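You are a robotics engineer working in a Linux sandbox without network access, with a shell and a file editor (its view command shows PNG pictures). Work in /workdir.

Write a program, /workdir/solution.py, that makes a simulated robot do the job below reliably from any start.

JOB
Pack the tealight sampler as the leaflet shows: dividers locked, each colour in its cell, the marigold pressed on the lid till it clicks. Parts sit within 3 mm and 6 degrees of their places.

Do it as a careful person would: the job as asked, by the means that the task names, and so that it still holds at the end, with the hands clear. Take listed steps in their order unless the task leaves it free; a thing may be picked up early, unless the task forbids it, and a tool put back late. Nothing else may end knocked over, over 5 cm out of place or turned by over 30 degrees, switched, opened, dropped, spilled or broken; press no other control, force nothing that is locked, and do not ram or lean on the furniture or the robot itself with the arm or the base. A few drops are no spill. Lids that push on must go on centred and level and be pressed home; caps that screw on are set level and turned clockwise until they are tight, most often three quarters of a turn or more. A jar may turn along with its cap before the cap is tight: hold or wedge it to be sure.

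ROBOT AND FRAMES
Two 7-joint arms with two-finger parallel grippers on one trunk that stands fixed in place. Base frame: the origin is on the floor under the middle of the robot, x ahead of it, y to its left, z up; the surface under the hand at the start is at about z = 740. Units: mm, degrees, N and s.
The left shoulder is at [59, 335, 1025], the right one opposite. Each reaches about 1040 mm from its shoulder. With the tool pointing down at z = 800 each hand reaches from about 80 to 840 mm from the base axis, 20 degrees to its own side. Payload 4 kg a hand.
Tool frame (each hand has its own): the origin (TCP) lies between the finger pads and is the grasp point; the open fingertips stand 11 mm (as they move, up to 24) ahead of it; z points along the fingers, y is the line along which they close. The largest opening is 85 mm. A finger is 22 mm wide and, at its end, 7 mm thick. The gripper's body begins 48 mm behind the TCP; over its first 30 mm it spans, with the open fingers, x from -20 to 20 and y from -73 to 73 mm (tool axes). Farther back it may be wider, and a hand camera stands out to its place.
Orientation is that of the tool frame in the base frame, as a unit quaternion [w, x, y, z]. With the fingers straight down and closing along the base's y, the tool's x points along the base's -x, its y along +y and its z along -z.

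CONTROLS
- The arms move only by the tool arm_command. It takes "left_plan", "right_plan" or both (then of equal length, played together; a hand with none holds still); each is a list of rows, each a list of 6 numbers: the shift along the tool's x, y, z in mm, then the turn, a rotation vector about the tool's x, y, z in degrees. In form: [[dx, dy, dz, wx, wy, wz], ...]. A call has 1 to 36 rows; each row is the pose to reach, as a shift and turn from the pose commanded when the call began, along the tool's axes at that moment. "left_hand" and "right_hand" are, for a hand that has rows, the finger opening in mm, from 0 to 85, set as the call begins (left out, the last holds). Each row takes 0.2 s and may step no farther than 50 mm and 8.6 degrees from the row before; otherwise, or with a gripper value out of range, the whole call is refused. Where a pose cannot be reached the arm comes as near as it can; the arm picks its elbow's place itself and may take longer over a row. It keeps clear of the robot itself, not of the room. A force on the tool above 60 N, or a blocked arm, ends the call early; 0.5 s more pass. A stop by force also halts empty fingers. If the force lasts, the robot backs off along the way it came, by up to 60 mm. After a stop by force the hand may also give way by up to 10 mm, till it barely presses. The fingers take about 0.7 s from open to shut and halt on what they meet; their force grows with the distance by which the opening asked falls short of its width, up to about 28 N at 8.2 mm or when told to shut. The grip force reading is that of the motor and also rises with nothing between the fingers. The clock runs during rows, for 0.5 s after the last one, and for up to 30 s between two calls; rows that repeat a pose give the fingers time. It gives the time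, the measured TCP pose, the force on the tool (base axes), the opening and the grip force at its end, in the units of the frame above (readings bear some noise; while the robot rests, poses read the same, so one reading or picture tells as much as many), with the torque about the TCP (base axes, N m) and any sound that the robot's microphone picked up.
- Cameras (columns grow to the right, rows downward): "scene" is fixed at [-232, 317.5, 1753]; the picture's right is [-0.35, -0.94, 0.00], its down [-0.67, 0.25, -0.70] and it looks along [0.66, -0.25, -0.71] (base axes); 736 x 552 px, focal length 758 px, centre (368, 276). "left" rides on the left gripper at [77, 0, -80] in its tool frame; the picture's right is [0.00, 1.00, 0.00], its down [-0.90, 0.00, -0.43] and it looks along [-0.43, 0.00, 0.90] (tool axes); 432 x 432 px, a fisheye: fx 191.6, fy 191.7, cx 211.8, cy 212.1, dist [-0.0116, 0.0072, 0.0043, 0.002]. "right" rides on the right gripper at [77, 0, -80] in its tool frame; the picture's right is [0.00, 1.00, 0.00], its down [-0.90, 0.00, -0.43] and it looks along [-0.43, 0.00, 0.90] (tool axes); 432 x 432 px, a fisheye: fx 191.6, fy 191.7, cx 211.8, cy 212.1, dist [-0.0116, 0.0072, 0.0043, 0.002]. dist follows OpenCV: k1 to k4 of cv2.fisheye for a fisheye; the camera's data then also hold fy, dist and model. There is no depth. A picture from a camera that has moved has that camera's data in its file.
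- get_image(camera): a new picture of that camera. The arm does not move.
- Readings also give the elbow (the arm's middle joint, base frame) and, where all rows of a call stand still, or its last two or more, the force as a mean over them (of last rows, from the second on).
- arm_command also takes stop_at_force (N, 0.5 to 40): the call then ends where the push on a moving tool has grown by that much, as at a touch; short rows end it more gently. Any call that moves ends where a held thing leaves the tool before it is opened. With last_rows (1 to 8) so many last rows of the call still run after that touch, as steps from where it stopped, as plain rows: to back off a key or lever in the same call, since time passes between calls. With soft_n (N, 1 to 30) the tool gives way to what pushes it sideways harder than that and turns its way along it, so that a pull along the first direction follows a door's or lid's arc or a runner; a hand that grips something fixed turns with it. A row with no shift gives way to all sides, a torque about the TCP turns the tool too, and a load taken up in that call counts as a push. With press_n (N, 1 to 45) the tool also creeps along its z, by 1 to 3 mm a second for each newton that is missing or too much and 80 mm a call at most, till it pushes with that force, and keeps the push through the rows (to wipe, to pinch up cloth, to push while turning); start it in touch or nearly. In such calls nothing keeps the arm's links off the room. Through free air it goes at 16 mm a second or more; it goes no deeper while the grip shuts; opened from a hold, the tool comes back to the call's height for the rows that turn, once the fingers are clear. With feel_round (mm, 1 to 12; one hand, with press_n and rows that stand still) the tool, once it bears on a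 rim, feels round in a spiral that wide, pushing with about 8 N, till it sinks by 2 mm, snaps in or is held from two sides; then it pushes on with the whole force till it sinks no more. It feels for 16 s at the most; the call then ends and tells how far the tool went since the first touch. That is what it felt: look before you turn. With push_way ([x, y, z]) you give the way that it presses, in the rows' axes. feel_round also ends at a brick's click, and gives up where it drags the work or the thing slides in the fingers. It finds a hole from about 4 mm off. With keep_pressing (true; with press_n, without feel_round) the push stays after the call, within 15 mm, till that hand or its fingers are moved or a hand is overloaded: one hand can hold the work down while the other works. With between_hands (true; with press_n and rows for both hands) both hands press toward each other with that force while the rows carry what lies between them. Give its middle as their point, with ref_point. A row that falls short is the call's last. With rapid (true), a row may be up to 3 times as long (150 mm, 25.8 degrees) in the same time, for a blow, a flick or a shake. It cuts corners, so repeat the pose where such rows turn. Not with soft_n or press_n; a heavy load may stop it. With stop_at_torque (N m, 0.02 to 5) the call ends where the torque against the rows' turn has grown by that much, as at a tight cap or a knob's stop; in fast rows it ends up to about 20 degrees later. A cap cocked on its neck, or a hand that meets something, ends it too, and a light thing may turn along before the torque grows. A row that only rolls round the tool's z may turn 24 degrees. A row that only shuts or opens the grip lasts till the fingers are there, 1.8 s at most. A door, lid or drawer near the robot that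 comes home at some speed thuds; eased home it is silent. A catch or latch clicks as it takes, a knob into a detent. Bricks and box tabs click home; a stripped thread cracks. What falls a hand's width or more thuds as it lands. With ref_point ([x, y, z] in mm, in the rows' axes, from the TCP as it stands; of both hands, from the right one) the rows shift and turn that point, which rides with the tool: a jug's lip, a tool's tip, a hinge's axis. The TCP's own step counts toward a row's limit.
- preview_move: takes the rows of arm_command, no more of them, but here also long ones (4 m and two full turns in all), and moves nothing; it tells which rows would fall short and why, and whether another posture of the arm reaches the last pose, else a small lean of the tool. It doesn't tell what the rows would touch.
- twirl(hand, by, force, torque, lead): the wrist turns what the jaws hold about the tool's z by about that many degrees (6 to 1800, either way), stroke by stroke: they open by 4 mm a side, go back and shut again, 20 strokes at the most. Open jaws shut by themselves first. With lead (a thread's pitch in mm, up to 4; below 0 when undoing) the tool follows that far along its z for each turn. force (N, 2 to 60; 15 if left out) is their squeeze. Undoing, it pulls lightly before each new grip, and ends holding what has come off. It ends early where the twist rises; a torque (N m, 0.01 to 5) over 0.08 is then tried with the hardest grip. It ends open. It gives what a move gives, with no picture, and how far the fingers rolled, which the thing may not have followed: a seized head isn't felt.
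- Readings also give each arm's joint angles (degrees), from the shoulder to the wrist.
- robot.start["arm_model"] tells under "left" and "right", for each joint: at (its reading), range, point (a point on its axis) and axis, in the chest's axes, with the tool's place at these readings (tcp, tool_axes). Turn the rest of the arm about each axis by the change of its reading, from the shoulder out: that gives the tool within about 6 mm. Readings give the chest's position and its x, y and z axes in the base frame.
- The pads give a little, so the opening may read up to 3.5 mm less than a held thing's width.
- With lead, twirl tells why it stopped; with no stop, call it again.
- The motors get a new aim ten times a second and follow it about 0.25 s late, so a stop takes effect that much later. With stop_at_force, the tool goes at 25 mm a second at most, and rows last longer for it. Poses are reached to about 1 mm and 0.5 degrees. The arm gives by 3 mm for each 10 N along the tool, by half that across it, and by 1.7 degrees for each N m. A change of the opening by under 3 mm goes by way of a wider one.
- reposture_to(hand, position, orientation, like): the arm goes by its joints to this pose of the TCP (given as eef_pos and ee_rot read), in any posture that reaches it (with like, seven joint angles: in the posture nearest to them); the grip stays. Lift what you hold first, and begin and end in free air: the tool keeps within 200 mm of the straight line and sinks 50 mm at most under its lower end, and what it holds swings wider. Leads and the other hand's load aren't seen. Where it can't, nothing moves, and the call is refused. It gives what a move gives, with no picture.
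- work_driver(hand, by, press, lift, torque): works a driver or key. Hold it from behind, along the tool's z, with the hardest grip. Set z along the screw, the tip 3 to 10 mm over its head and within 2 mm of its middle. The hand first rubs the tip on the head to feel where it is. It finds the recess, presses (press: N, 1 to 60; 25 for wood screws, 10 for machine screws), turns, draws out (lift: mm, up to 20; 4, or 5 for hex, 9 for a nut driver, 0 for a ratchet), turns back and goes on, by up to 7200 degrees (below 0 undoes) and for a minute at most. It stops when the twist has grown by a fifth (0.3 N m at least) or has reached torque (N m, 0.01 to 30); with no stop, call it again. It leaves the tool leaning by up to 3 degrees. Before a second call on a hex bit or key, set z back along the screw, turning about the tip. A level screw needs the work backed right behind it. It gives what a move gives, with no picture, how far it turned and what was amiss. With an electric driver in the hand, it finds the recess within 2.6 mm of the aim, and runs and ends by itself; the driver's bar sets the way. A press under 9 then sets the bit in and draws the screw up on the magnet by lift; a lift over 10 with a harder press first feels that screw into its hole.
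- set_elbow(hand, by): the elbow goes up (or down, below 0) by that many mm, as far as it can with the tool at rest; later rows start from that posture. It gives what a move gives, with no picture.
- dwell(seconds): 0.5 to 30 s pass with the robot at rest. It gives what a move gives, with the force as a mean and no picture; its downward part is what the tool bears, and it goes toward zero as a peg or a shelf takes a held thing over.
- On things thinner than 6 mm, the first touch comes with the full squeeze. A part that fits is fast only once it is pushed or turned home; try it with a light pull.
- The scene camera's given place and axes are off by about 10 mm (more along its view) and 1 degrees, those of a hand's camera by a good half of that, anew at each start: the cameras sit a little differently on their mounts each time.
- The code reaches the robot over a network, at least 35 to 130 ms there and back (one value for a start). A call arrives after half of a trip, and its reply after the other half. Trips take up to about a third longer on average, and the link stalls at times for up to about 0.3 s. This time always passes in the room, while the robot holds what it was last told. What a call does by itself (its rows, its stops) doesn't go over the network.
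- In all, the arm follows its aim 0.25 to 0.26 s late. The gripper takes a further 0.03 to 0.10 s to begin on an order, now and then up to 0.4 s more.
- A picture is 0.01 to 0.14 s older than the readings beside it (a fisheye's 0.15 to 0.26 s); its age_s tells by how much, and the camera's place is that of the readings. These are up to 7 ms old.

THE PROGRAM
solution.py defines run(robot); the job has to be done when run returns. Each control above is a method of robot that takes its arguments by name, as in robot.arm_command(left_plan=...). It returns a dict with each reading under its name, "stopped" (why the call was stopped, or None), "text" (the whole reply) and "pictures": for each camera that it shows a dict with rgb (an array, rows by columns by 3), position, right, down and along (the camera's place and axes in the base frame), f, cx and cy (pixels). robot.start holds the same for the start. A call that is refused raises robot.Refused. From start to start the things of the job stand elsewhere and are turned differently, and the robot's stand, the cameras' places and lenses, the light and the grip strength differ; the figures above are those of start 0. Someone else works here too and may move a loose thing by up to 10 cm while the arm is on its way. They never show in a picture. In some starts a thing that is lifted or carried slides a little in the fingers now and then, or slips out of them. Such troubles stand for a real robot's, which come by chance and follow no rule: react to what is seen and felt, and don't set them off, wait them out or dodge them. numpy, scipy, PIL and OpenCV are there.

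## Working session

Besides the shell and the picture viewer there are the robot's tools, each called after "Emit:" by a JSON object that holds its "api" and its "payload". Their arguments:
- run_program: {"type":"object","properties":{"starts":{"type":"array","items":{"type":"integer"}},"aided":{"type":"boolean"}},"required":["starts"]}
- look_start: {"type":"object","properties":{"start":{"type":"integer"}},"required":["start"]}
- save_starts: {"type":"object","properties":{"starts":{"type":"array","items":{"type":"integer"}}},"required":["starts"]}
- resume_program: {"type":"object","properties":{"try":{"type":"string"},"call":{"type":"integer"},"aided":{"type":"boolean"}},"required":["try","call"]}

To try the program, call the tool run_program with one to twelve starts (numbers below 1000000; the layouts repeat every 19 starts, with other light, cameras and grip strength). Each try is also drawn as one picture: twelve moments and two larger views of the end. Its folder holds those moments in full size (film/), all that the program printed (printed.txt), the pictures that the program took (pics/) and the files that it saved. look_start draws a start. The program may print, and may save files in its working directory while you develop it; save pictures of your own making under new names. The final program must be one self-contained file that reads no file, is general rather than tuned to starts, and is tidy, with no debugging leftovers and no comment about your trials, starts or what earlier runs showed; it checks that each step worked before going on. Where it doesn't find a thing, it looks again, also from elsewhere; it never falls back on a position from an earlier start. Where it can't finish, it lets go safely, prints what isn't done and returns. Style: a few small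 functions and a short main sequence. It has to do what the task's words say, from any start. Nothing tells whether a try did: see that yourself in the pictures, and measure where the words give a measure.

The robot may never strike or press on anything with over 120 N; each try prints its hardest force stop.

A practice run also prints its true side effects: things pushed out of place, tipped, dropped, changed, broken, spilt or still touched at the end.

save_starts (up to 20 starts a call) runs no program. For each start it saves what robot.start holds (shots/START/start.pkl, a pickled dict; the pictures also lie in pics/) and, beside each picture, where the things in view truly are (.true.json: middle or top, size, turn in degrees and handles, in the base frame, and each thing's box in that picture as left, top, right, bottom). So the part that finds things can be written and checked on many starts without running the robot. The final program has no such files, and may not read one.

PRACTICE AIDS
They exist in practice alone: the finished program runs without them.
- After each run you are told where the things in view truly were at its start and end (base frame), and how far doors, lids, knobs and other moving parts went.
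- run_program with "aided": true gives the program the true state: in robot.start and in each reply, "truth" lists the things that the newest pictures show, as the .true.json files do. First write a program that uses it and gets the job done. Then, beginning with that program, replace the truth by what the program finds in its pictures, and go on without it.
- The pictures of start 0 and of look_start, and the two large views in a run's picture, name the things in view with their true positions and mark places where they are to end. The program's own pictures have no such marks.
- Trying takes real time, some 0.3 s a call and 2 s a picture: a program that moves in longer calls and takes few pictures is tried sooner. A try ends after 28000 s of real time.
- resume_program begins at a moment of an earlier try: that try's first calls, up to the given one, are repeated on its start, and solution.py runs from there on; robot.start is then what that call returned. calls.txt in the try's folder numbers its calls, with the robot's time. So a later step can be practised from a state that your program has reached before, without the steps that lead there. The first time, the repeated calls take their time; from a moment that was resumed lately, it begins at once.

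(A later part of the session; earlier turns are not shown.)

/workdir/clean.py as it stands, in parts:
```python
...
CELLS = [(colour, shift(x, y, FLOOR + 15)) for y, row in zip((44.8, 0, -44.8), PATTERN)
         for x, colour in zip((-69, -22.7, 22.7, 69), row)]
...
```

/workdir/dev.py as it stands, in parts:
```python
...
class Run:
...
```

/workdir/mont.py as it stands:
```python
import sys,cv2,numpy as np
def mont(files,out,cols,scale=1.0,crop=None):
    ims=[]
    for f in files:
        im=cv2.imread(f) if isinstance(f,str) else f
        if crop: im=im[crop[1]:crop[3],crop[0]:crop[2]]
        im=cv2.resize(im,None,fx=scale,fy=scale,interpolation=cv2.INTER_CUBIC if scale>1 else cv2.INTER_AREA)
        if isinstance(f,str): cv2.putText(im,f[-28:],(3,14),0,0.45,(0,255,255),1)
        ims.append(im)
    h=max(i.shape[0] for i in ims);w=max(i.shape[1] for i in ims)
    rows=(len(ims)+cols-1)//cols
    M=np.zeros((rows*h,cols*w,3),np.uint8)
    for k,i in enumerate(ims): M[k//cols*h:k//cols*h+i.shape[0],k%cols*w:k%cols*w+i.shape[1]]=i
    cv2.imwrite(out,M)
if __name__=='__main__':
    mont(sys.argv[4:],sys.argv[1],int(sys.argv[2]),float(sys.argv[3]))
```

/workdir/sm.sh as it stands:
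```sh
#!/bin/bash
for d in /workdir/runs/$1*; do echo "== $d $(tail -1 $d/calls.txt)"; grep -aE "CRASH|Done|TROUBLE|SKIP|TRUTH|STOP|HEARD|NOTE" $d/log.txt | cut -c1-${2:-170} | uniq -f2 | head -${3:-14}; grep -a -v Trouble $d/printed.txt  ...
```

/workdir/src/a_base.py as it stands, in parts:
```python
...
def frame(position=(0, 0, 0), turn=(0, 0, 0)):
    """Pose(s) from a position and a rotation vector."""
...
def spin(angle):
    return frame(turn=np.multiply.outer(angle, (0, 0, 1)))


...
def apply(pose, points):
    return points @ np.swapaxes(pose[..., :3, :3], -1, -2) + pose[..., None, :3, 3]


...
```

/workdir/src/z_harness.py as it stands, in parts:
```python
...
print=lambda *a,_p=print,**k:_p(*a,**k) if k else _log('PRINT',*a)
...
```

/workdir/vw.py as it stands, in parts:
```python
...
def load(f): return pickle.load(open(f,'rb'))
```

Emit:
{"api": "run_program", "payload": {"starts": [38,41,43,44,45,46,47,48,49,50,54,55], "aided": true}}

```text
start 38: the program ran to its end; ended at 697 s after 385 calls; force stops 0; side effects: none; picture: runs/028_start38/film.png
truly, at the start (base frame, mm): sampler tray middle [710.0, -68.0, 758.0], turned -45.0 degrees; long divider middle [590.0, -188.0, 760.0], turned -45.0 degrees; long divider middle [618.0, -160.0, 760.0], turned -45.0 degrees; short divider middle [737.0, -286.0, 760.0], turned 45.0 degrees; short divider middle [767.0, -315.0, 760.0], turned 45.0 degrees; short divider middle [796.0, -345.0, 760.0], turned 45.0 degrees; rose tealight middle [410.0, -4.0, 756.0], turned -66.0 degrees; lavender tealight middle [535.0, -48.0, 756.0], turned -146.0 degrees; mint tealight middle [467.0, 140.0, 756.0], turned 38.0 degrees; rose tealight middle [563.0, 48.0, 756.0], turned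 8.0 degrees; lavender tealight middle [315.0, -2.0, 754.0], turned -95.0 degrees; mint tealight middle [411.0, -102.0, 754.0], turned -122.0 degrees; mint tealight middle [551.0, 156.0, 756.0], turned -67.0 degrees; lavender tealight middle [608.0, 224.0, 754.0], turned 94.0 degrees; rose tealight middle [528.0, 278.0, 756.0], turned 44.0 degrees; mint tealight middle [659.0, 113.0, 756.0], turned 149.0 degrees
truly, at the end (base frame, mm): sampler tray middle [710.0, -71.0, 758.0], turned -45.0 degrees; long divider middle [727.0, -55.0, 759.0], turned -45.0 degrees; long divider middle [695.0, -87.0, 759.0], turned -45.0 degrees; short divider middle [710.0, -71.0, 759.0], turned 45.0 degrees; short divider middle [742.0, -103.0, 759.0], turned 44.0 degrees; short divider middle [679.0, -39.0, 759.0], turned 45.0 degrees; rose tealight middle [630.0, -55.0, 759.0], turned -67.0 degrees; lavender tealight middle [694.0, -116.0, 759.0], turned -145.0 degrees; mint tealight middle [758.0, -54.0, 759.0], turned 39.0 degrees; rose tealight middle [727.0, -151.0, 759.0], turned 6.0 degrees; lavender tealight middle [724.0, -23.0, 759.0], turned 154.0 degrees; mint tealight middle [693.0, -54.0, 759.0], turned -45.0 degrees; mint tealight middle [727.0, -88.0, 759.0], turned -60.0 degrees; lavender tealight middle [757.0, -119.0, 759.0], turned 101.0 degrees; rose tealight middle [791.0, -86.0, 759.0], turned 20.0 degrees; mint tealight middle [664.0, -87.0, 759.0], turned 160.0 degrees

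start 41: the program ran to its end; ended at 695 s after 374 calls; force stops 0; side effects: none; picture: runs/028_start41/film.png
truly, at the start (base frame, mm): sampler tray middle [493.0, -414.0, 758.0], turned 6.0 degrees; long divider middle [334.0, -450.0, 760.0], turned -90.0 degrees; long divider middle [374.0, -450.0, 760.0], turned -90.0 degrees; short divider middle [369.0, -623.0, 760.0], turned 0.0 degrees; short divider middle [369.0, -665.0, 760.0], turned 0.0 degrees; short divider middle [369.0, -707.0, 760.0], turned 0.0 degrees; rose tealight middle [274.0, -370.0, 755.0], turned 12.0 degrees; lavender tealight middle [528.0, -160.0, 756.0], turned -173.0 degrees; mint tealight middle [527.0, -76.0, 756.0], turned 44.0 degrees; rose tealight middle [365.0, -287.0, 756.0], turned 120.0 degrees; lavender tealight middle [646.0, -168.0, 753.0], turned -163.0 degrees; mint tealight middle [485.0, -286.0, 756.0], turned 100.0 degrees; mint tealight middle [586.0, -181.0, 756.0], turned -9.0 degrees; lavender tealight middle [274.0, -210.0, 755.0], turned -101.0 degrees; rose tealight middle [606.0, -281.0, 756.0], turned -164.0 degrees; mint tealight middle [285.0, -146.0, 756.0], turned 156.0 degrees
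truly, at the end (base frame, mm): sampler tray middle [497.0, -415.0, 758.0], turned 8.0 degrees; long divider middle [500.0, -437.0, 759.0], turned 7.0 degrees; long divider middle [495.0, -392.0, 759.0], turned -173.0 degrees; short divider middle [498.0, -415.0, 759.0], turned -82.0 degrees; short divider middle [453.0, -421.0, 759.0], turned -83.0 degrees; short divider middle [542.0, -409.0, 759.0], turned -82.0 degrees; rose tealight middle [434.0, -468.0, 759.0], turned 9.0 degrees; lavender tealight middle [470.0, -375.0, 759.0], turned -177.0 degrees; mint tealight middle [520.0, -412.0, 759.0], turned 45.0 degrees; rose tealight middle [422.0, -380.0, 759.0], turned 122.0 degrees; lavender tealight middle [564.0, -406.0, 759.0], turned -171.0 degrees; mint tealight middle [514.0, -368.0, 759.0], turned 96.0 degrees; mint tealight middle [475.0, -418.0, 759.0], turned -10.0 degrees; lavender tealight middle [429.0, -424.0, 759.0], turned -94.0 degrees; rose tealight middle [561.0, -360.0, 759.0], turned -164.0 degrees; mint tealight middle [481.0, -461.0, 759.0], turned 155.0 degrees

start 43: the program ran to its end; ended at 777 s after 417 calls; force stops 0; side effects: none; picture: runs/028_start43/film.png
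truly, at the start (base frame, mm): sampler tray middle [460.0, -433.0, 758.0], turned 13.0 degrees; long divider middle [284.0, -450.0, 760.0], turned -90.0 degrees; long divider middle [324.0, -450.0, 760.0], turned -90.0 degrees; short divider middle [319.0, -623.0, 760.0], turned 0.0 degrees; short divider middle [319.0, -665.0, 760.0], turned 0.0 degrees; short divider middle [319.0, -707.0, 760.0], turned 0.0 degrees; rose tealight middle [425.0, -218.0, 756.0], turned -4.0 degrees; lavender tealight middle [354.0, -137.0, 756.0], turned 149.0 degrees; mint tealight middle [517.0, -308.0, 756.0], turned -116.0 degrees; rose tealight middle [460.0, -54.0, 755.0], turned 34.0 degrees; lavender tealight middle [448.0, -277.0, 756.0], turned -58.0 degrees; mint tealight middle [530.0, -79.0, 756.0], turned 83.0 degrees; mint tealight middle [648.0, -107.0, 748.0], turned -10.0 degrees; lavender tealight middle [217.0, -333.0, 753.0], turned 125.0 degrees; rose tealight middle [259.0, -88.0, 756.0], turned 61.0 degrees; mint tealight middle [287.0, -319.0, 756.0], turned -18.0 degrees
truly, at the end (base frame, mm): sampler tray middle [486.0, -414.0, 758.0], turned 11.0 degrees; long divider middle [490.0, -436.0, 759.0], turned 11.0 degrees; long divider middle [482.0, -392.0, 759.0], turned 11.0 degrees; short divider middle [486.0, -414.0, 759.0], turned -79.0 degrees; short divider middle [441.0, -422.0, 759.0], turned -79.0 degrees; short divider middle [530.0, -405.0, 759.0], turned -79.0 degrees; rose tealight middle [411.0, -383.0, 759.0], turned -7.0 degrees; lavender tealight middle [554.0, -401.0, 759.0], turned 151.0 degrees; mint tealight middle [500.0, -367.0, 759.0], turned -116.0 degrees; rose tealight middle [428.0, -470.0, 759.0], turned 4.0 degrees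; lavender tealight middle [457.0, -374.0, 759.0], turned -59.0 degrees; mint tealight middle [507.0, -410.0, 759.0], turned 85.0 degrees; mint tealight middle [472.0, -461.0, 759.0], turned -12.0 degrees; lavender tealight middle [420.0, -427.0, 759.0], turned 126.0 degrees; rose tealight middle [562.0, -444.0, 759.0], turned 64.0 degrees; mint tealight middle [464.0, -418.0, 759.0], turned -22.0 degrees

start 44: the program ran to its end; ended at 704 s after 379 calls; force stops 0; side effects: none; picture: runs/028_start44/film.png
truly, at the start (base frame, mm): sampler tray middle [454.0, -400.0, 758.0], turned -90.0 degrees; long divider middle [284.0, -400.0, 760.0], turned -90.0 degrees; long divider middle [324.0, -400.0, 760.0], turned -90.0 degrees; short divider middle [319.0, -573.0, 760.0], turned 0.0 degrees; short divider middle [319.0, -615.0, 760.0], turned 0.0 degrees; short divider middle [319.0, -657.0, 760.0], turned 0.0 degrees; rose tealight middle [569.0, -36.0, 756.0], turned -18.0 degrees; lavender tealight middle [375.0, -192.0, 756.0], turned -164.0 degrees; mint tealight middle [565.0, -147.0, 756.0], turned -180.0 degrees; rose tealight middle [506.0, -237.0, 756.0], turned -86.0 degrees; lavender tealight middle [263.0, -263.0, 756.0], turned -164.0 degrees; mint tealight middle [393.0, -250.0, 756.0], turned -177.0 degrees; mint tealight middle [232.0, -41.0, 756.0], turned 62.0 degrees; lavender tealight middle [557.0, -350.0, 756.0], turned -84.0 degrees; rose tealight middle [455.0, -16.0, 756.0], turned -19.0 degrees; mint tealight middle [318.0, -36.0, 756.0], turned -3.0 degrees
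truly, at the end (base frame, mm): sampler tray middle [427.0, -456.0, 758.0], turned -89.0 degrees; long divider middle [450.0, -455.0, 759.0], turned -89.0 degrees; long divider middle [405.0, -456.0, 759.0], turned -89.0 degrees; short divider middle [427.0, -456.0, 759.0], turned 1.0 degrees; short divider middle [428.0, -501.0, 759.0], turned 1.0 degrees; short divider middle [427.0, -410.0, 759.0], turned 1.0 degrees; rose tealight middle [475.0, -524.0, 759.0], turned 20.0 degrees; lavender tealight middle [427.0, -387.0, 759.0], turned -170.0 degrees; mint tealight middle [428.0, -478.0, 759.0], turned 175.0 degrees; rose tealight middle [384.0, -527.0, 759.0], turned -84.0 degrees; lavender tealight middle [431.0, -526.0, 759.0], turned -166.0 degrees; mint tealight middle [383.0, -435.0, 759.0], turned -176.0 degrees; mint tealight middle [473.0, -478.0, 759.0], turned 67.0 degrees; lavender tealight middle [383.0, -480.0, 759.0], turned -85.0 degrees; rose tealight middle [471.0, -386.0, 759.0], turned -17.0 degrees; mint tealight middle [428.0, -434.0, 759.0], turned -4.0 degrees

start 45: the program ran to its end; ended at 724 s after 392 calls; force stops 0; side effects: none; picture: runs/028_start45/film.png
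truly, at the start (base frame, mm): sampler tray middle [694.0, 35.0, 758.0], turned 50.0 degrees; long divider middle [590.0, -117.0, 760.0], turned -45.0 degrees; long divider middle [618.0, -89.0, 760.0], turned -45.0 degrees; short divider middle [737.0, -215.0, 760.0], turned 45.0 degrees; short divider middle [767.0, -245.0, 760.0], turned 45.0 degrees; short divider middle [796.0, -274.0, 760.0], turned 45.0 degrees; rose tealight middle [481.0, -98.0, 754.0], turned 41.0 degrees; lavender tealight middle [302.0, 134.0, 756.0], turned -168.0 degrees; mint tealight middle [582.0, 295.0, 756.0], turned 125.0 degrees; rose tealight middle [619.0, 233.0, 756.0], turned 37.0 degrees; lavender tealight middle [530.0, 50.0, 756.0], turned -131.0 degrees; mint tealight middle [483.0, 87.0, 756.0], turned 14.0 degrees; mint tealight middle [533.0, 334.0, 756.0], turned -139.0 degrees; lavender tealight middle [340.0, 57.0, 756.0], turned 136.0 degrees; rose tealight middle [423.0, 275.0, 755.0], turned -126.0 degrees; mint tealight middle [500.0, -32.0, 756.0], turned -131.0 degrees
truly, at the end (base frame, mm): sampler tray middle [683.0, 36.0, 758.0], turned 64.0 degrees; long divider middle [703.0, 27.0, 759.0], turned 64.0 degrees; long divider middle [663.0, 47.0, 759.0], turned 64.0 degrees; short divider middle [683.0, 37.0, 759.0], turned -26.0 degrees; short divider middle [663.0, -4.0, 759.0], turned -26.0 degrees; short divider middle [702.0, 78.0, 759.0], turned -26.0 degrees; rose tealight middle [614.0, -4.0, 759.0], turned 76.0 degrees; lavender tealight middle [733.0, 36.0, 759.0], turned -154.0 degrees; mint tealight middle [693.0, 57.0, 759.0], turned 134.0 degrees; rose tealight middle [671.0, 118.0, 759.0], turned 33.0 degrees; lavender tealight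 middle [633.0, 35.0, 759.0], turned -125.0 degrees; mint tealight middle [652.0, 77.0, 759.0], turned 23.0 degrees; mint tealight middle [712.0, -4.0, 759.0], turned -135.0 degrees; lavender tealight middle [653.0, -25.0, 759.0], turned 135.0 degrees; rose tealight middle [752.0, 80.0, 759.0], turned 162.0 degrees; mint tealight middle [673.0, 17.0, 759.0], turned -130.0 degrees

start 46: the program ran to its end; ended at 701 s after 374 calls; force stops 0; side effects: none; picture: runs/028_start46/film.png
truly, at the start (base frame, mm): sampler tray middle [713.0, 64.0, 758.0], turned 13.0 degrees; long divider middle [582.0, -45.0, 760.0], turned -44.0 degrees; long divider middle [609.0, -16.0, 760.0], turned -44.0 degrees; short divider middle [731.0, -140.0, 760.0], turned 46.0 degrees; short divider middle [761.0, -169.0, 760.0], turned 46.0 degrees; short divider middle [791.0, -198.0, 760.0], turned 46.0 degrees; rose tealight middle [378.0, 285.0, 756.0], turned -152.0 degrees; lavender tealight middle [466.0, 75.0, 756.0], turned 105.0 degrees; mint tealight middle [586.0, 246.0, 756.0], turned -51.0 degrees; rose tealight middle [446.0, 371.0, 756.0], turned -111.0 degrees; lavender tealight middle [512.0, 220.0, 756.0], turned 49.0 degrees; mint tealight middle [599.0, 333.0, 756.0], turned -139.0 degrees; mint tealight middle [655.0, 220.0, 756.0], turned 101.0 degrees; lavender tealight middle [396.0, 105.0, 756.0], turned -101.0 degrees; rose tealight middle [460.0, 253.0, 756.0], turned -170.0 degrees; mint tealight middle [521.0, 112.0, 756.0], turned -37.0 degrees
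truly, at the end (base frame, mm): sampler tray middle [691.0, 93.0, 758.0], turned -7.0 degrees; long divider middle [688.0, 71.0, 759.0], turned -7.0 degrees; long divider middle [693.0, 116.0, 759.0], turned -7.0 degrees; short divider middle [691.0, 93.0, 759.0], turned 83.0 degrees; short divider middle [646.0, 99.0, 759.0], turned 83.0 degrees; short divider middle [735.0, 88.0, 759.0], turned 83.0 degrees; rose tealight middle [618.0, 59.0, 759.0], turned -151.0 degrees; lavender tealight middle [622.0, 102.0, 759.0], turned 114.0 degrees; mint tealight middle [714.0, 91.0, 759.0], turned -44.0 degrees; rose tealight middle [753.0, 40.0, 759.0], turned -127.0 degrees; lavender tealight middle [674.0, 142.0, 759.0], turned 49.0 degrees; mint tealight middle [663.0, 52.0, 759.0], turned -129.0 degrees; mint tealight middle [719.0, 134.0, 759.0], turned 105.0 degrees; lavender tealight middle [759.0, 85.0, 759.0], turned -68.0 degrees; rose tealight middle [628.0, 146.0, 759.0], turned 155.0 degrees; mint tealight middle [669.0, 96.0, 759.0], turned -33.0 degrees

start 47: the program ran to its end; ended at 910 s after 460 calls; force stops 0; side effects: none; picture: runs/028_start47/film.png
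truly, at the start (base frame, mm): sampler tray middle [710.0, -68.0, 758.0], turned -45.0 degrees; long divider middle [590.0, -188.0, 760.0], turned -45.0 degrees; long divider middle [618.0, -160.0, 760.0], turned -45.0 degrees; short divider middle [737.0, -286.0, 760.0], turned 45.0 degrees; short divider middle [767.0, -315.0, 760.0], turned 45.0 degrees; short divider middle [796.0, -345.0, 760.0], turned 45.0 degrees; rose tealight middle [462.0, 102.0, 756.0], turned -129.0 degrees; lavender tealight middle [562.0, 202.0, 756.0], turned -176.0 degrees; mint tealight middle [477.0, 210.0, 756.0], turned -18.0 degrees; rose tealight middle [308.0, 51.0, 756.0], turned 169.0 degrees; lavender tealight middle [455.0, -91.0, 756.0], turned -95.0 degrees; mint tealight middle [626.0, 143.0, 756.0], turned -98.0 degrees; mint tealight middle [383.0, 5.0, 756.0], turned -2.0 degrees; lavender tealight middle [622.0, 59.0, 756.0], turned -125.0 degrees; rose tealight middle [735.0, 56.0, 756.0], turned 52.0 degrees; mint tealight middle [408.0, 187.0, 756.0], turned 70.0 degrees
truly, at the end (base frame, mm): sampler tray middle [714.0, -69.0, 758.0], turned -44.0 degrees; long divider middle [730.0, -53.0, 759.0], turned -44.0 degrees; long divider middle [698.0, -86.0, 759.0], turned -44.0 degrees; short divider middle [714.0, -69.0, 759.0], turned 46.0 degrees; short divider middle [746.0, -100.0, 759.0], turned 46.0 degrees; short divider middle [682.0, -38.0, 759.0], turned 46.0 degrees; rose tealight middle [634.0, -54.0, 759.0], turned -129.0 degrees; lavender tealight middle [728.0, -21.0, 759.0], turned -175.0 degrees; mint tealight middle [698.0, -54.0, 759.0], turned -17.0 degrees; rose tealight middle [695.0, 12.0, 759.0], turned -164.0 degrees; lavender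 tealight middle [665.0, -22.0, 759.0], turned -99.0 degrees; mint tealight middle [666.0, -87.0, 759.0], turned -97.0 degrees; mint tealight middle [731.0, -84.0, 759.0], turned 3.0 degrees; lavender tealight middle [764.0, -117.0, 759.0], turned -130.0 degrees; rose tealight middle [732.0, -149.0, 759.0], turned 48.0 degrees; mint tealight middle [762.0, -52.0, 759.0], turned -16.0 degrees

start 48: the program ran to its end; ended at 651 s after 355 calls; force stops 0; side effects: none; picture: runs/028_start48/film.png
truly, at the start (base frame, mm): sampler tray middle [504.0, 0.0, 758.0], turned -90.0 degrees; long divider middle [334.0, 0.0, 760.0], turned -90.0 degrees; long divider middle [374.0, 0.0, 760.0], turned -90.0 degrees; short divider middle [369.0, -173.0, 760.0], turned 0.0 degrees; short divider middle [369.0, -215.0, 760.0], turned 0.0 degrees; short divider middle [369.0, -257.0, 760.0], turned 0.0 degrees; rose tealight middle [644.0, 275.0, 753.0], turned 119.0 degrees; lavender tealight middle [466.0, 156.0, 756.0], turned 46.0 degrees; mint tealight middle [400.0, 208.0, 756.0], turned 91.0 degrees; rose tealight middle [363.0, 370.0, 756.0], turned 74.0 degrees; lavender tealight middle [479.0, 288.0, 756.0], turned -23.0 degrees; mint tealight middle [283.0, -9.0, 756.0], turned -100.0 degrees; mint tealight middle [547.0, 150.0, 756.0], turned -107.0 degrees; lavender tealight middle [427.0, 394.0, 756.0], turned 133.0 degrees; rose tealight middle [537.0, 375.0, 756.0], turned -16.0 degrees; mint tealight middle [274.0, -85.0, 755.0], turned -3.0 degrees
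truly, at the end (base frame, mm): sampler tray middle [506.0, 2.0, 758.0], turned -89.0 degrees; long divider middle [528.0, 2.0, 759.0], turned -89.0 degrees; long divider middle [483.0, 1.0, 759.0], turned -89.0 degrees; short divider middle [506.0, 2.0, 759.0], turned 1.0 degrees; short divider middle [506.0, -43.0, 759.0], turned 1.0 degrees; short divider middle [505.0, 46.0, 759.0], turned 1.0 degrees; rose tealight middle [463.0, -67.0, 759.0], turned 63.0 degrees; lavender tealight middle [461.0, -20.0, 759.0], turned 53.0 degrees; mint tealight middle [505.0, 25.0, 759.0], turned 99.0 degrees; rose tealight middle [550.0, 73.0, 759.0], turned 65.0 degrees; lavender tealight middle [502.0, 72.0, 759.0], turned -28.0 degrees; mint tealight middle [507.0, -20.0, 759.0], turned -101.0 degrees; mint tealight middle [461.0, 24.0, 759.0], turned -105.0 degrees; lavender tealight middle [549.0, 24.0, 759.0], turned 154.0 degrees; rose tealight middle [550.0, -66.0, 759.0], turned 2.0 degrees; mint tealight middle [551.0, -20.0, 759.0], turned 0.0 degrees

start 49: the program ran to its end; ended at 815 s after 423 calls; force stops 0; side effects: none; picture: runs/028_start49/film.png
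truly, at the start (base frame, mm): sampler tray middle [733.0, -53.0, 758.0], turned -27.0 degrees; long divider middle [590.0, -188.0, 760.0], turned -45.0 degrees; long divider middle [618.0, -160.0, 760.0], turned -45.0 degrees; short divider middle [737.0, -286.0, 760.0], turned 45.0 degrees; short divider middle [767.0, -315.0, 760.0], turned 45.0 degrees; short divider middle [796.0, -345.0, 760.0], turned 45.0 degrees; rose tealight middle [475.0, 16.0, 756.0], turned 16.0 degrees; lavender tealight middle [398.0, 183.0, 754.0], turned 117.0 degrees; mint tealight middle [559.0, 153.0, 756.0], turned -37.0 degrees; rose tealight middle [668.0, 128.0, 756.0], turned 143.0 degrees; lavender tealight middle [605.0, 64.0, 756.0], turned 88.0 degrees; mint tealight middle [549.0, -238.0, 754.0], turned 107.0 degrees; mint tealight middle [393.0, 65.0, 756.0], turned 143.0 degrees; lavender tealight middle [601.0, -288.0, 754.0], turned 106.0 degrees; rose tealight middle [626.0, 213.0, 753.0], turned -106.0 degrees; mint tealight middle [421.0, -91.0, 756.0], turned 167.0 degrees
truly, at the end (base frame, mm): sampler tray middle [735.0, -54.0, 758.0], turned -27.0 degrees; long divider middle [746.0, -34.0, 759.0], turned -27.0 degrees; long divider middle [725.0, -74.0, 759.0], turned -27.0 degrees; short divider middle [735.0, -54.0, 759.0], turned 63.0 degrees; short divider middle [775.0, -74.0, 759.0], turned 63.0 degrees; short divider middle [695.0, -33.0, 759.0], turned 63.0 degrees; rose tealight middle [654.0, -63.0, 759.0], turned 17.0 degrees; lavender tealight middle [736.0, -3.0, 759.0], turned 26.0 degrees; mint tealight middle [756.0, -65.0, 759.0], turned -28.0 degrees; rose tealight middle [776.0, -124.0, 759.0], turned 130.0 degrees; lavender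 tealight middle [735.0, -103.0, 759.0], turned 91.0 degrees; mint tealight middle [693.0, -81.0, 759.0], turned 177.0 degrees; mint tealight middle [776.0, -24.0, 759.0], turned 171.0 degrees; lavender tealight middle [798.0, -85.0, 759.0], turned 78.0 degrees; rose tealight middle [816.0, -46.0, 759.0], turned -124.0 degrees; mint tealight middle [716.0, -44.0, 759.0], turned -155.0 degrees

start 50: the program ran to its end; ended at 866 s after 442 calls; force stops 0; side effects: none; picture: runs/028_start50/film.png
truly, at the start (base frame, mm): sampler tray middle [514.0, -357.0, 758.0], turned 3.0 degrees; long divider middle [334.0, -400.0, 760.0], turned -90.0 degrees; long divider middle [374.0, -400.0, 760.0], turned -90.0 degrees; short divider middle [369.0, -573.0, 760.0], turned 0.0 degrees; short divider middle [369.0, -615.0, 760.0], turned 0.0 degrees; short divider middle [369.0, -657.0, 760.0], turned 0.0 degrees; rose tealight middle [637.0, -142.0, 754.0], turned -92.0 degrees; lavender tealight middle [399.0, -1.0, 754.0], turned 134.0 degrees; mint tealight middle [536.0, -200.0, 756.0], turned 8.0 degrees; rose tealight middle [482.0, -33.0, 756.0], turned 105.0 degrees; lavender tealight middle [431.0, -245.0, 756.0], turned 174.0 degrees; mint tealight middle [601.0, -501.0, 756.0], turned -10.0 degrees; mint tealight middle [369.0, -70.0, 756.0], turned 161.0 degrees; lavender tealight middle [285.0, -377.0, 756.0], turned 167.0 degrees; rose tealight middle [284.0, -209.0, 756.0], turned -8.0 degrees; mint tealight middle [344.0, -172.0, 756.0], turned -90.0 degrees
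truly, at the end (base frame, mm): sampler tray middle [518.0, -356.0, 758.0], turned 4.0 degrees; long divider middle [521.0, -378.0, 759.0], turned 4.0 degrees; long divider middle [517.0, -333.0, 759.0], turned 4.0 degrees; short divider middle [519.0, -356.0, 759.0], turned -86.0 degrees; short divider middle [474.0, -359.0, 759.0], turned -86.0 degrees; short divider middle [564.0, -353.0, 759.0], turned -86.0 degrees; rose tealight middle [584.0, -305.0, 759.0], turned -156.0 degrees; lavender tealight middle [587.0, -350.0, 759.0], turned 103.0 degrees; mint tealight middle [539.0, -310.0, 759.0], turned 17.0 degrees; rose tealight middle [453.0, -405.0, 759.0], turned 104.0 degrees; lavender tealight middle [495.0, -312.0, 759.0], turned 172.0 degrees; mint tealight middle [496.0, -357.0, 759.0], turned -8.0 degrees; mint tealight middle [500.0, -401.0, 759.0], turned 172.0 degrees; lavender tealight middle [450.0, -361.0, 759.0], turned 170.0 degrees; rose tealight middle [448.0, -316.0, 759.0], turned -2.0 degrees; mint tealight middle [542.0, -353.0, 759.0], turned -85.0 degrees

start 54: the program ran to its end; ended at 674 s after 369 calls; force stops 0; side effects: none; picture: runs/028_start54/film.png
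truly, at the start (base frame, mm): sampler tray middle [733.0, -42.0, 758.0], turned 138.0 degrees; long divider middle [590.0, -188.0, 760.0], turned -45.0 degrees; long divider middle [618.0, -160.0, 760.0], turned -45.0 degrees; short divider middle [737.0, -286.0, 760.0], turned 45.0 degrees; short divider middle [767.0, -315.0, 760.0], turned 45.0 degrees; short divider middle [796.0, -345.0, 760.0], turned 45.0 degrees; rose tealight middle [414.0, 175.0, 756.0], turned -28.0 degrees; lavender tealight middle [600.0, -69.0, 756.0], turned 104.0 degrees; mint tealight middle [570.0, 295.0, 748.0], turned -123.0 degrees; rose tealight middle [653.0, 105.0, 756.0], turned -13.0 degrees; lavender tealight middle [465.0, 235.0, 756.0], turned 49.0 degrees; mint tealight middle [485.0, 154.0, 756.0], turned -138.0 degrees; mint tealight middle [523.0, -216.0, 753.0], turned 48.0 degrees; lavender tealight middle [613.0, 47.0, 756.0], turned -58.0 degrees; rose tealight middle [532.0, 92.0, 756.0], turned 98.0 degrees; mint tealight middle [584.0, 124.0, 756.0], turned -48.0 degrees
truly, at the end (base frame, mm): sampler tray middle [732.0, -43.0, 758.0], turned 138.0 degrees; long divider middle [748.0, -26.0, 759.0], turned -42.0 degrees; long divider middle [718.0, -59.0, 759.0], turned -42.0 degrees; short divider middle [732.0, -43.0, 759.0], turned 48.0 degrees; short divider middle [765.0, -73.0, 759.0], turned 48.0 degrees; short divider middle [700.0, -12.0, 759.0], turned 48.0 degrees; rose tealight middle [712.0, 37.0, 759.0], turned -23.0 degrees; lavender tealight middle [720.0, -92.0, 759.0], turned 96.0 degrees; mint tealight middle [779.0, -26.0, 759.0], turned -120.0 degrees; rose tealight middle [755.0, -122.0, 759.0], turned -12.0 degrees; lavender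 tealight middle [681.0, 4.0, 759.0], turned 51.0 degrees; mint tealight middle [715.0, -28.0, 759.0], turned -141.0 degrees; mint tealight middle [748.0, -57.0, 759.0], turned 170.0 degrees; lavender tealight middle [784.0, -90.0, 759.0], turned -61.0 degrees; rose tealight middle [651.0, -30.0, 759.0], turned 106.0 degrees; mint tealight middle [685.0, -60.0, 759.0], turned -50.0 degrees

start 55: the program ran to its end; ended at 748 s after 404 calls; force stops 0; side effects: none; picture: runs/028_start55/film.png
truly, at the start (base frame, mm): sampler tray middle [743.0, -71.0, 758.0], turned 125.0 degrees; long divider middle [590.0, -188.0, 760.0], turned -45.0 degrees; long divider middle [618.0, -160.0, 760.0], turned -45.0 degrees; short divider middle [737.0, -286.0, 760.0], turned 45.0 degrees; short divider middle [767.0, -315.0, 760.0], turned 45.0 degrees; short divider middle [796.0, -345.0, 760.0], turned 45.0 degrees; rose tealight middle [582.0, 77.0, 756.0], turned -105.0 degrees; lavender tealight middle [506.0, 135.0, 756.0], turned 71.0 degrees; mint tealight middle [484.0, 255.0, 756.0], turned -107.0 degrees; rose tealight middle [314.0, 33.0, 756.0], turned -139.0 degrees; lavender tealight middle [662.0, 120.0, 756.0], turned 117.0 degrees; mint tealight middle [544.0, -26.0, 756.0], turned -84.0 degrees; mint tealight middle [425.0, -108.0, 755.0], turned 164.0 degrees; lavender tealight middle [512.0, -197.0, 755.0], turned 69.0 degrees; rose tealight middle [457.0, -17.0, 756.0], turned 91.0 degrees; mint tealight middle [404.0, 165.0, 756.0], turned -110.0 degrees
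truly, at the end (base frame, mm): sampler tray middle [716.0, -94.0, 758.0], turned 134.0 degrees; long divider middle [732.0, -78.0, 759.0], turned -46.0 degrees; long divider middle [699.0, -109.0, 759.0], turned -47.0 degrees; short divider middle [716.0, -94.0, 759.0], turned 43.0 degrees; short divider middle [746.0, -126.0, 759.0], turned 44.0 degrees; short divider middle [685.0, -61.0, 759.0], turned 43.0 degrees; rose tealight middle [732.0, -175.0, 759.0], turned -103.0 degrees; lavender tealight middle [669.0, -43.0, 759.0], turned 78.0 degrees; mint tealight middle [764.0, -78.0, 759.0], turned -150.0 degrees; rose tealight middle [702.0, -11.0, 759.0], turned -122.0 degrees; lavender tealight middle [763.0, -142.0, 759.0], turned 123.0 degrees; mint tealight middle [667.0, -108.0, 759.0], turned -77.0 degrees; mint tealight middle [733.0, -110.0, 759.0], turned -107.0 degrees; lavender tealight middle [699.0, -138.0, 759.0], turned 115.0 degrees; rose tealight middle [638.0, -73.0, 759.0], turned 97.0 degrees; mint tealight middle [699.0, -77.0, 759.0], turned -112.0 degrees
```

```bash
cd /workdir; ./sm.sh 028 150 | grep -v "NOTE cpu"
```

```text
== /workdir/runs/028_start38 385 696.9 s get_image
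 381  692    HEARD snap 
 385  697 PRINT Done.
== /workdir/runs/028_start41 374 694.5 s get_image
 121  284 TROUBLE the rose tealight is not where it was [ -3  31  -6 124  -7  32 -36]
 370  689    HEARD snap 
 374  694 PRINT Done.
== /workdir/runs/028_start43 417 776.6 s get_image
  27   64 TROUBLE the views of the tray do not agree [  9  27  19 105  18  57  64]
 378  710 TROUBLE the marigold did not click [ 0 41  7 98 -7 41 12]
 413  772    HEARD snap 
 417  777 PRINT Done.
== /workdir/runs/028_start44 379 704.2 s get_image
  25   63 TROUBLE the views of the tray do not agree [  4  26   4 106  26  59  55]
 375  699    HEARD snap 
 379  704 PRINT Done.
== /workdir/runs/028_start45 392 723.9 s get_image
 388  718    HEARD snap 
 392  724 PRINT Done.
== /workdir/runs/028_start46 374 700.4 s get_image
 370  696    HEARD snap 
 374  700 PRINT Done.
== /workdir/runs/028_start47 460 910.4 s get_image
  52  122    STOP stopped in row 8 (right hand): the held thing left the tool; the commanded pose is now the measured one
  52  122 TROUBLE the long divider left the fingers [ 28  59   9  50   3  67 -69]
  90  227 NOTE found long divider [ 592. -185.  773.  136.    0.] vs true [ 0.4 -0.3 -0.3] yaw -0.1 tilt 0
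 113  289    STOP stopped in row 11 (right hand): the held thing left the tool; the commanded pose is now the measured one
 113  289 TROUBLE the short divider left the fingers [18 63 -8 42  6 71 23]
 138  345 NOTE found short divider [ 737. -210.  764.   46.    0.] vs true [-0.3 -0.5 -0.1] yaw 0.7 tilt 0
 229  519    STOP stopped in row 9 (right hand): the held thing left the tool; the commanded pose is now the measured one
 229  519 TROUBLE the rose tealight left the fingers [ 52  49 -12  74  21  61  56]
 456  905    HEARD snap 
 460  910 PRINT Done.
== /workdir/runs/028_start48 355 651.1 s get_image
 351  646    HEARD snap 
 355  651 PRINT Done.
== /workdir/runs/028_start49 423 815.2 s get_image
 156  327    STOP stopped in row 13 (right hand): the held thing left the tool; the commanded pose is now the measured one
 156  327 TROUBLE the rose tealight left the fingers [17 66 -9 39 -2 53 26]
 306  599    STOP stopped in row 13 (right hand): the held thing left the tool; the commanded pose is now the measured one
 306  599 TROUBLE the mint tealight left the fingers [23 64  4 39 -4 66  2]
 419  809    HEARD snap 
 423  815 PRINT Done.
== /workdir/runs/028_start50 442 866.1 s get_image
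  33   84 TROUBLE the long divider left the fingers [ 10  28  11 131  25  23  67]
  67  157 NOTE found long divider [ 374. -400.  768.   90.    0.] vs true [-0.4  0.2  0.1] yaw 0.0 tilt 0
 200  450 TROUBLE no rose tealight is in sight [  1  22   6 113  -3  44   3]
 352  694    STOP stopped in row 13 (right hand): the held thing left the tool; the commanded pose is now the measured one
 352  694 TROUBLE the mint tealight left the fingers [ -3  34   0 106   0  41   6]
 391  766    STOP stopped in row 11 (right hand): the held thing left the tool; the commanded pose is now the measured one
 391  766 TROUBLE the lid left the fingers [-21  47  16  75 -15  63  41]
 438  861    HEARD snap 
 442  866 PRINT Done.
== /workdir/runs/028_start54 369 674.4 s get_image
 364  667    HEARD snap 
 369  674 PRINT Done.
== /workdir/runs/028_start55 404 748.3 s get_image
 400  743    HEARD snap 
 404  748 PRINT Done.
```

View /workdir/runs/028_start45/film.png

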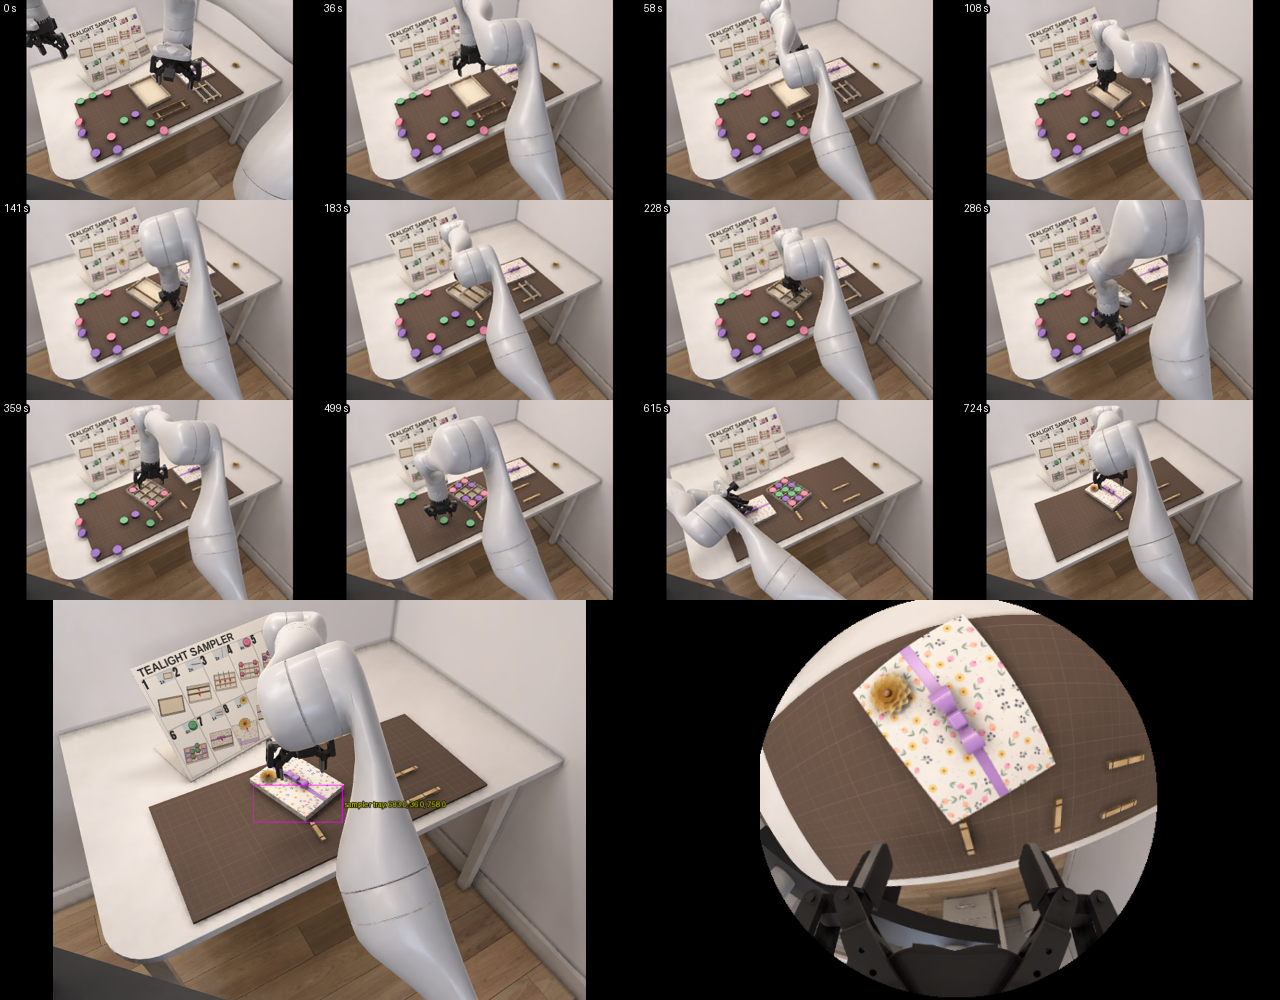

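```bash
cd /workdir; ls runs/028_start45; cat > acc.py <<'E'
from dev import *
allo=[]
for d in sorted(glob.glob(f'runs/{sys.argv[1]}_start*')):
    R=Run(d.split('/')[1])
    best=None
    for n,v in R.V.items():
        tr=v['truth'] or [];T=[t for t in tr if t['name']=='sampler tray']
        if not T: continue
        T=frame(T[0]['centre'])@spin(T[0]['yaw']);P=np.array([t['centre'] for t in tr if 'tealight' in t['name']],float)
        if not len(P): continue
        P=apply(inv(T),P);P=P[(abs(P[:,0])<90)&(abs(P[:,1])<65)&(abs(P[:,2])<4)]
        if best is None or len(P)>=len(best): best=P;bn=n
    C=np.array([c[:3,3] for _,c in CELLS]);e=np.array([p[:2]-C[np.argmin(norm(C[:,:2]-p[:2],axis=1)),:2] for p in best])
    allo+=list(np.c_[best[:,:2],e])
    print(d[-2:],bn,len(best),'max %.1f'%norm(e,axis=1).max(),'mean',e.mean(0),np.sort(norm(e,axis=1))[::-1][:5].round(1))
A=np.array(allo);o=abs(A[:,0])>50;print('outer x',(A[o,2]*np.sign(A[o,0])).mean(),A[o,2].std(),'inner',A[~o,2].std(),'y',A[:,3].std())
E
python3 acc.py 028; grep -a -B14 -A3 "TROUBLE the marigold did not click" runs/028_start43/log.txt | cut -c1-200;  grep -a -B12 -A1 "TROUBLE the rose" runs/028_start41/log.txt | cut -c1-200; grep -a -B5 -A8 "TROUBLE no rose" runs/028_start50/log.txt | cut -c1-200
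```

```text
calls.txt
dev.pkl
film
film.png
log.txt
pics
printed.txt
solution.py
38 385 10 max 2.8 mean [-0.51  0.38] [2.8 2.2 2.  1.8 1.6]
41 374 10 max 2.2 mean [0.35 0.16] [2.2 2.1 1.5 1.5 1.3]
43 417 10 max 1.9 mean [0.54 0.15] [1.9 1.7 1.6 1.3 1.3]
44 379 10 max 3.0 mean [0.35 1.13] [3.  2.  1.6 1.5 1.4]
45 392 10 max 2.8 mean [0.5  0.66] [2.8 2.2 2.  1.4 1.3]
46 374 10 max 2.3 mean [-0.07  0.58] [2.3 1.8 1.  0.9 0.8]
47 460 10 max 1.6 mean [ 0.19 -0.06] [1.6 1.1 1.  1.  1. ]
48 355 10 max 3.0 mean [-0.43 -0.57] [3.  2.  2.  1.6 1.3]
49 423 10 max 3.0 mean [0.09 0.56] [3.  1.6 1.3 1.3 1.2]
50 442 10 max 2.9 mean [1.22 0.62] [2.9 2.  2.  2.  1.5]
54 369 10 max 1.8 mean [-0.22 -0.41] [1.8 1.5 1.4 1.2 1.1]
55 404 10 max 3.5 mean [ 0.82 -1.16] [3.5 3.3 2.8 1.9 1.7]
outer x -0.2287126941972742 0.9827303469018515 inner 1.047723980945921 y 1.0331424005474796
 360  669   fit <genexpr> lid q0.88 [ 485 -417  771   11    0] d [13.7 -1.1  0.5 -0.4  0.3 -0.1]  
 360  669   fit <genexpr> lid q0.88 [ 486 -417  771   11    1] d [-10.1  -1.1   0.4  -0.3   0.5  -0.1]  
 360  669 STEP press_marigold
 364  675 PICK marigold
 364  675   plan lean 0 skew 0 span 455 effort 0.0
 366  677   fit pick marig q0.99 [ 448 -559  755    0    0] d [0.  0.2]  
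 366  677   plan lean 0 skew 0 span 454 effort 0.0
 368  680   fit measure_disc marig q0.95 [ 448 -559  755    0    0] d [-0.3  0.6]  
 368  680   plan lean 0 skew 0 span 454 effort 0.0
 370  683   touch 3 left -0.2  err [ 0.2 -0.8  0.2  0.3 -0.1  0. ] gap 56.2 q [ 11 106 -14  35  23]
 374  688   fit still_there lid q0.94 [ 484 -417  770   11    0] d [-1.   1.  -0.2]  
 376  692   touch 3 left -0.0 stopped err [-0.5  0.8  0.  -0.1  0.1  0. ] gap 40.8 q [ 8 99 -8 41 12]
 377  693    FORCE [-4.7, 0.3, 16.6]
 378  710    FORCE [-5.5, -2.3, 7.7]
 378  710 TROUBLE the marigold did not click [ 0 41  7 98 -7 41 12]
 378  710 PRINT Trouble: the marigold did not click
 381  716   touch 3 left -1.0 stopped err [ 0.8 -0.1  1.   0.1 -0.   0.5] gap 40.8 q [ 6 94 -7 41 29]
 391  734   search ribbon 0.18(485,-417)
 119  281   fit pick rose  q0.96 [ 365 -287  763    0    0] d [0.5 0.8] vs true [-0.3 -0.4 -0.5] yaw 0.0 tilt 0 
 119  281   plan lean -10 skew 0 span 351 effort 0.0
 121  284   fit measure_disc rose  q0.02 [ 365 -287  763    0    0] d [-0.1  0.1] vs true [-71.5 -51.3  -0.5] yaw 0.0 tilt 0 
 121  284   fit <genexpr> rose  q0.03 [ 365 -288  767 -180   11] d [ -0.2   1.    5.5 -11.3  -1.2] vs true [-71.4 -50.9   3.2] yaw 0.0 tilt 0 
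 121  284   fit <genexpr> rose  q0.00 [ 363 -287  766 -180   15] d [-0.   0.   5.4  0.2  1.4] vs true [-70.8 -51.4   3. ] yaw 0.0 tilt 0 
 121  284   fit <genexpr> rose  q0.00 [ 363 -287  766  180   16] d [ -1.1  -0.1   5.3   1.9 -10.3] vs true [-70.8 -51.4   3.1] yaw 0.0 tilt 0 
 121  284   fit <genexpr> rose  q0.03 [ 365 -288  767 -180   11] d [ -0.3   1.   11.6 -10.8  -2.5] vs true [-71.5 -50.9   3.2] yaw 0.0 tilt 0 
 121  284   fit <genexpr> rose  q0.01 [ 365 -287  768  180    7] d [ -0.3  -0.2 -15.9   4.2  -5.7] vs true [-71.9 -51.7   4.3] yaw 0.0 tilt 0 
 121  284   fit <genexpr> rose  q0.00 [ 363 -287  767  180   16] d [ 3.9 -0.1 -5.2  1.8 -9.3] vs true [-70.8 -51.4   3.4] yaw 0.0 tilt 0 
 121  284   fit <genexpr> rose  q0.01 [ 365 -289  766  -90   13] d [  3.9   0.   -5.5   0.9 -12.2] vs true [-71.3 -50.9   3.1] yaw 0.0 tilt 0 
 121  284   fit <genexpr> rose  q0.00 [ 366 -287  767    0   11] d [  3.6  -0.1  -5.1   0.6 -13.6] vs true [-71.9 -51.4   3.5] yaw 0.0 tilt 0 
 121  284   fit <genexpr> rose  q0.01 [ 364 -286  766   90   15] d [  4.    0.2  -5.5  -2.2 -10.2] vs true [-71.3 -51.9   3. ] yaw 0.0 tilt 0 
 121  284 TROUBLE the rose tealight is not where it was [ -3  31  -6 124  -7  32 -36]
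 121  284 PRINT Trouble: the rose tealight is not where it was
 194  442   fit still_there tray q1.00 [ 517 -356  769    4    0] d [-0.5 -0.7  0. ] vs true [-0.6 -0.3  0.9] yaw 0.4 tilt 0 
 196  445   touch 3 left -0.6  err [ 0.5 -0.2  0.6  0.2  0.4 -0.1] gap 37.7 q [  2 115  -3  30  19]
 200  450   fit measure_tray tray q0.99 [ 518 -356  769    4    0] d [-0.1  0.   0. ] vs true [-0.3  0.4  0.9] yaw 0.3 tilt 0 
 200  450 STEP fill_cell 11
 200  450 PICK rose tealight
 200  450 TROUBLE no rose tealight is in sight [  1  22   6 113  -3  44   3]
 200  450 PRINT Trouble: no rose tealight is in sight
 211  467   search ribbon 0.25(471,-791)
 214  475   fit measure_tray tray q0.99 [ 517 -356  769    4    0] d [-0.4 -0.3 -0. ] vs true [-0.6  0.2  0.9] yaw 0.3 tilt 0 
 214  475   search rose tealight 0.24(568,-39) 0.04(555,-790) 0.03(300,-372) 0.03(463,-797) 0.03(388,-797) 0.03(402,-8)
 214  475   search lavender tealight 0.47(283,-379) 0.46(303,-56) 0.41(429,-243) 0.41(398,-2) 0.02(568,-39) 0.00(704,-396)
 214  475   search mint tealight 0.42(368,-70) 0.40(341,-172) 0.39(538,-199) 0.37(602,-501) 0.00(494,104) 0.00(728,70)
 214  475   search marigold 0.17(414,-510) 0.00(407,-734) 0.00(427,-711) 0.00(492,-741) 0.00(465,-728) 0.00(414,-785)
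 214  475 PICK rose tealight
```

```bash
cd /workdir; ls start0/pics shots/0/pics; python3 - <<'E'
import json,glob
d=json.load(open(glob.glob('shots/0/pics/*scene*.true.json')[0]))
L=d if isinstance(d,list) else d.get('things',d)
print(type(d), d.keys() if isinstance(d,dict) else '')
for t in L[:7]: print(t)
import cv2
a=cv2.imread('start0/pics/000_scene.png');print(a.shape)
cv2.imwrite('m.png',cv2.resize(a[120:480,120:700],None,fx=2.2,fy=2.2,interpolation=cv2.INTER_CUBIC))
E
```

```text
shots/0/pics:
000_left.json
000_left.png
000_left.true.json
000_right.json
000_right.png
000_right.true.json
000_scene.json
000_scene.png
000_scene.true.json

start0/pics:
000_left.json
000_left.png
000_right.json
000_right.png
000_scene.json
000_scene.png
<class 'dict'> dict_keys(['time_s', 'things'])
{'name': 'sampler tray', 'centre': [710.0, -68.0, 758.0], 'size': [188.0, 137.0, 21.0], 'yaw': -45.0, 'tilt': 0, 'foot_top_z': [748.0, 769.0], 'box': [334, 224, 443, 317]}
{'name': 'long divider', 'centre': [590.0, -188.0, 760.0], 'size': [183.0, 2.0, 16.0], 'yaw': -45.0, 'tilt': 0, 'foot_top_z': [752.0, 768.0], 'box': [458, 260, 494, 333]}
{'name': 'long divider', 'centre': [618.0, -160.0, 760.0], 'size': [183.0, 2.0, 16.0], 'yaw': -45.0, 'tilt': 0, 'foot_top_z': [752.0, 768.0], 'box': [437, 254, 473, 326]}
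{'name': 'short divider', 'centre': [737.0, -286.0, 760.0], 'size': [132.0, 2.0, 16.0], 'yaw': 45.0, 'tilt': 0, 'foot_top_z': [752.0, 768.0], 'box': [456, 220, 522, 245]}
{'name': 'short divider', 'centre': [767.0, -315.0, 760.0], 'size': [132.0, 2.0, 16.0], 'yaw': 45.0, 'tilt': 0, 'foot_top_z': [752.0, 768.0], 'box': [464, 207, 528, 232]}
{'name': 'short divider', 'centre': [796.0, -345.0, 760.0], 'size': [132.0, 2.0, 16.0], 'yaw': 45.0, 'tilt': 0, 'foot_top_z': [752.0, 768.0], 'box': [471, 195, 534, 219]}
{'name': 'rose tealight', 'centre': [410.0, -4.0, 756.0], 'size': [38.0, 38.0, 17.0], 'yaw': -66.0, 'tilt': 0, 'foot_top_z': [748.0, 765.0], 'box': [409, 390, 433, 416]}
(552, 736, 3)
```

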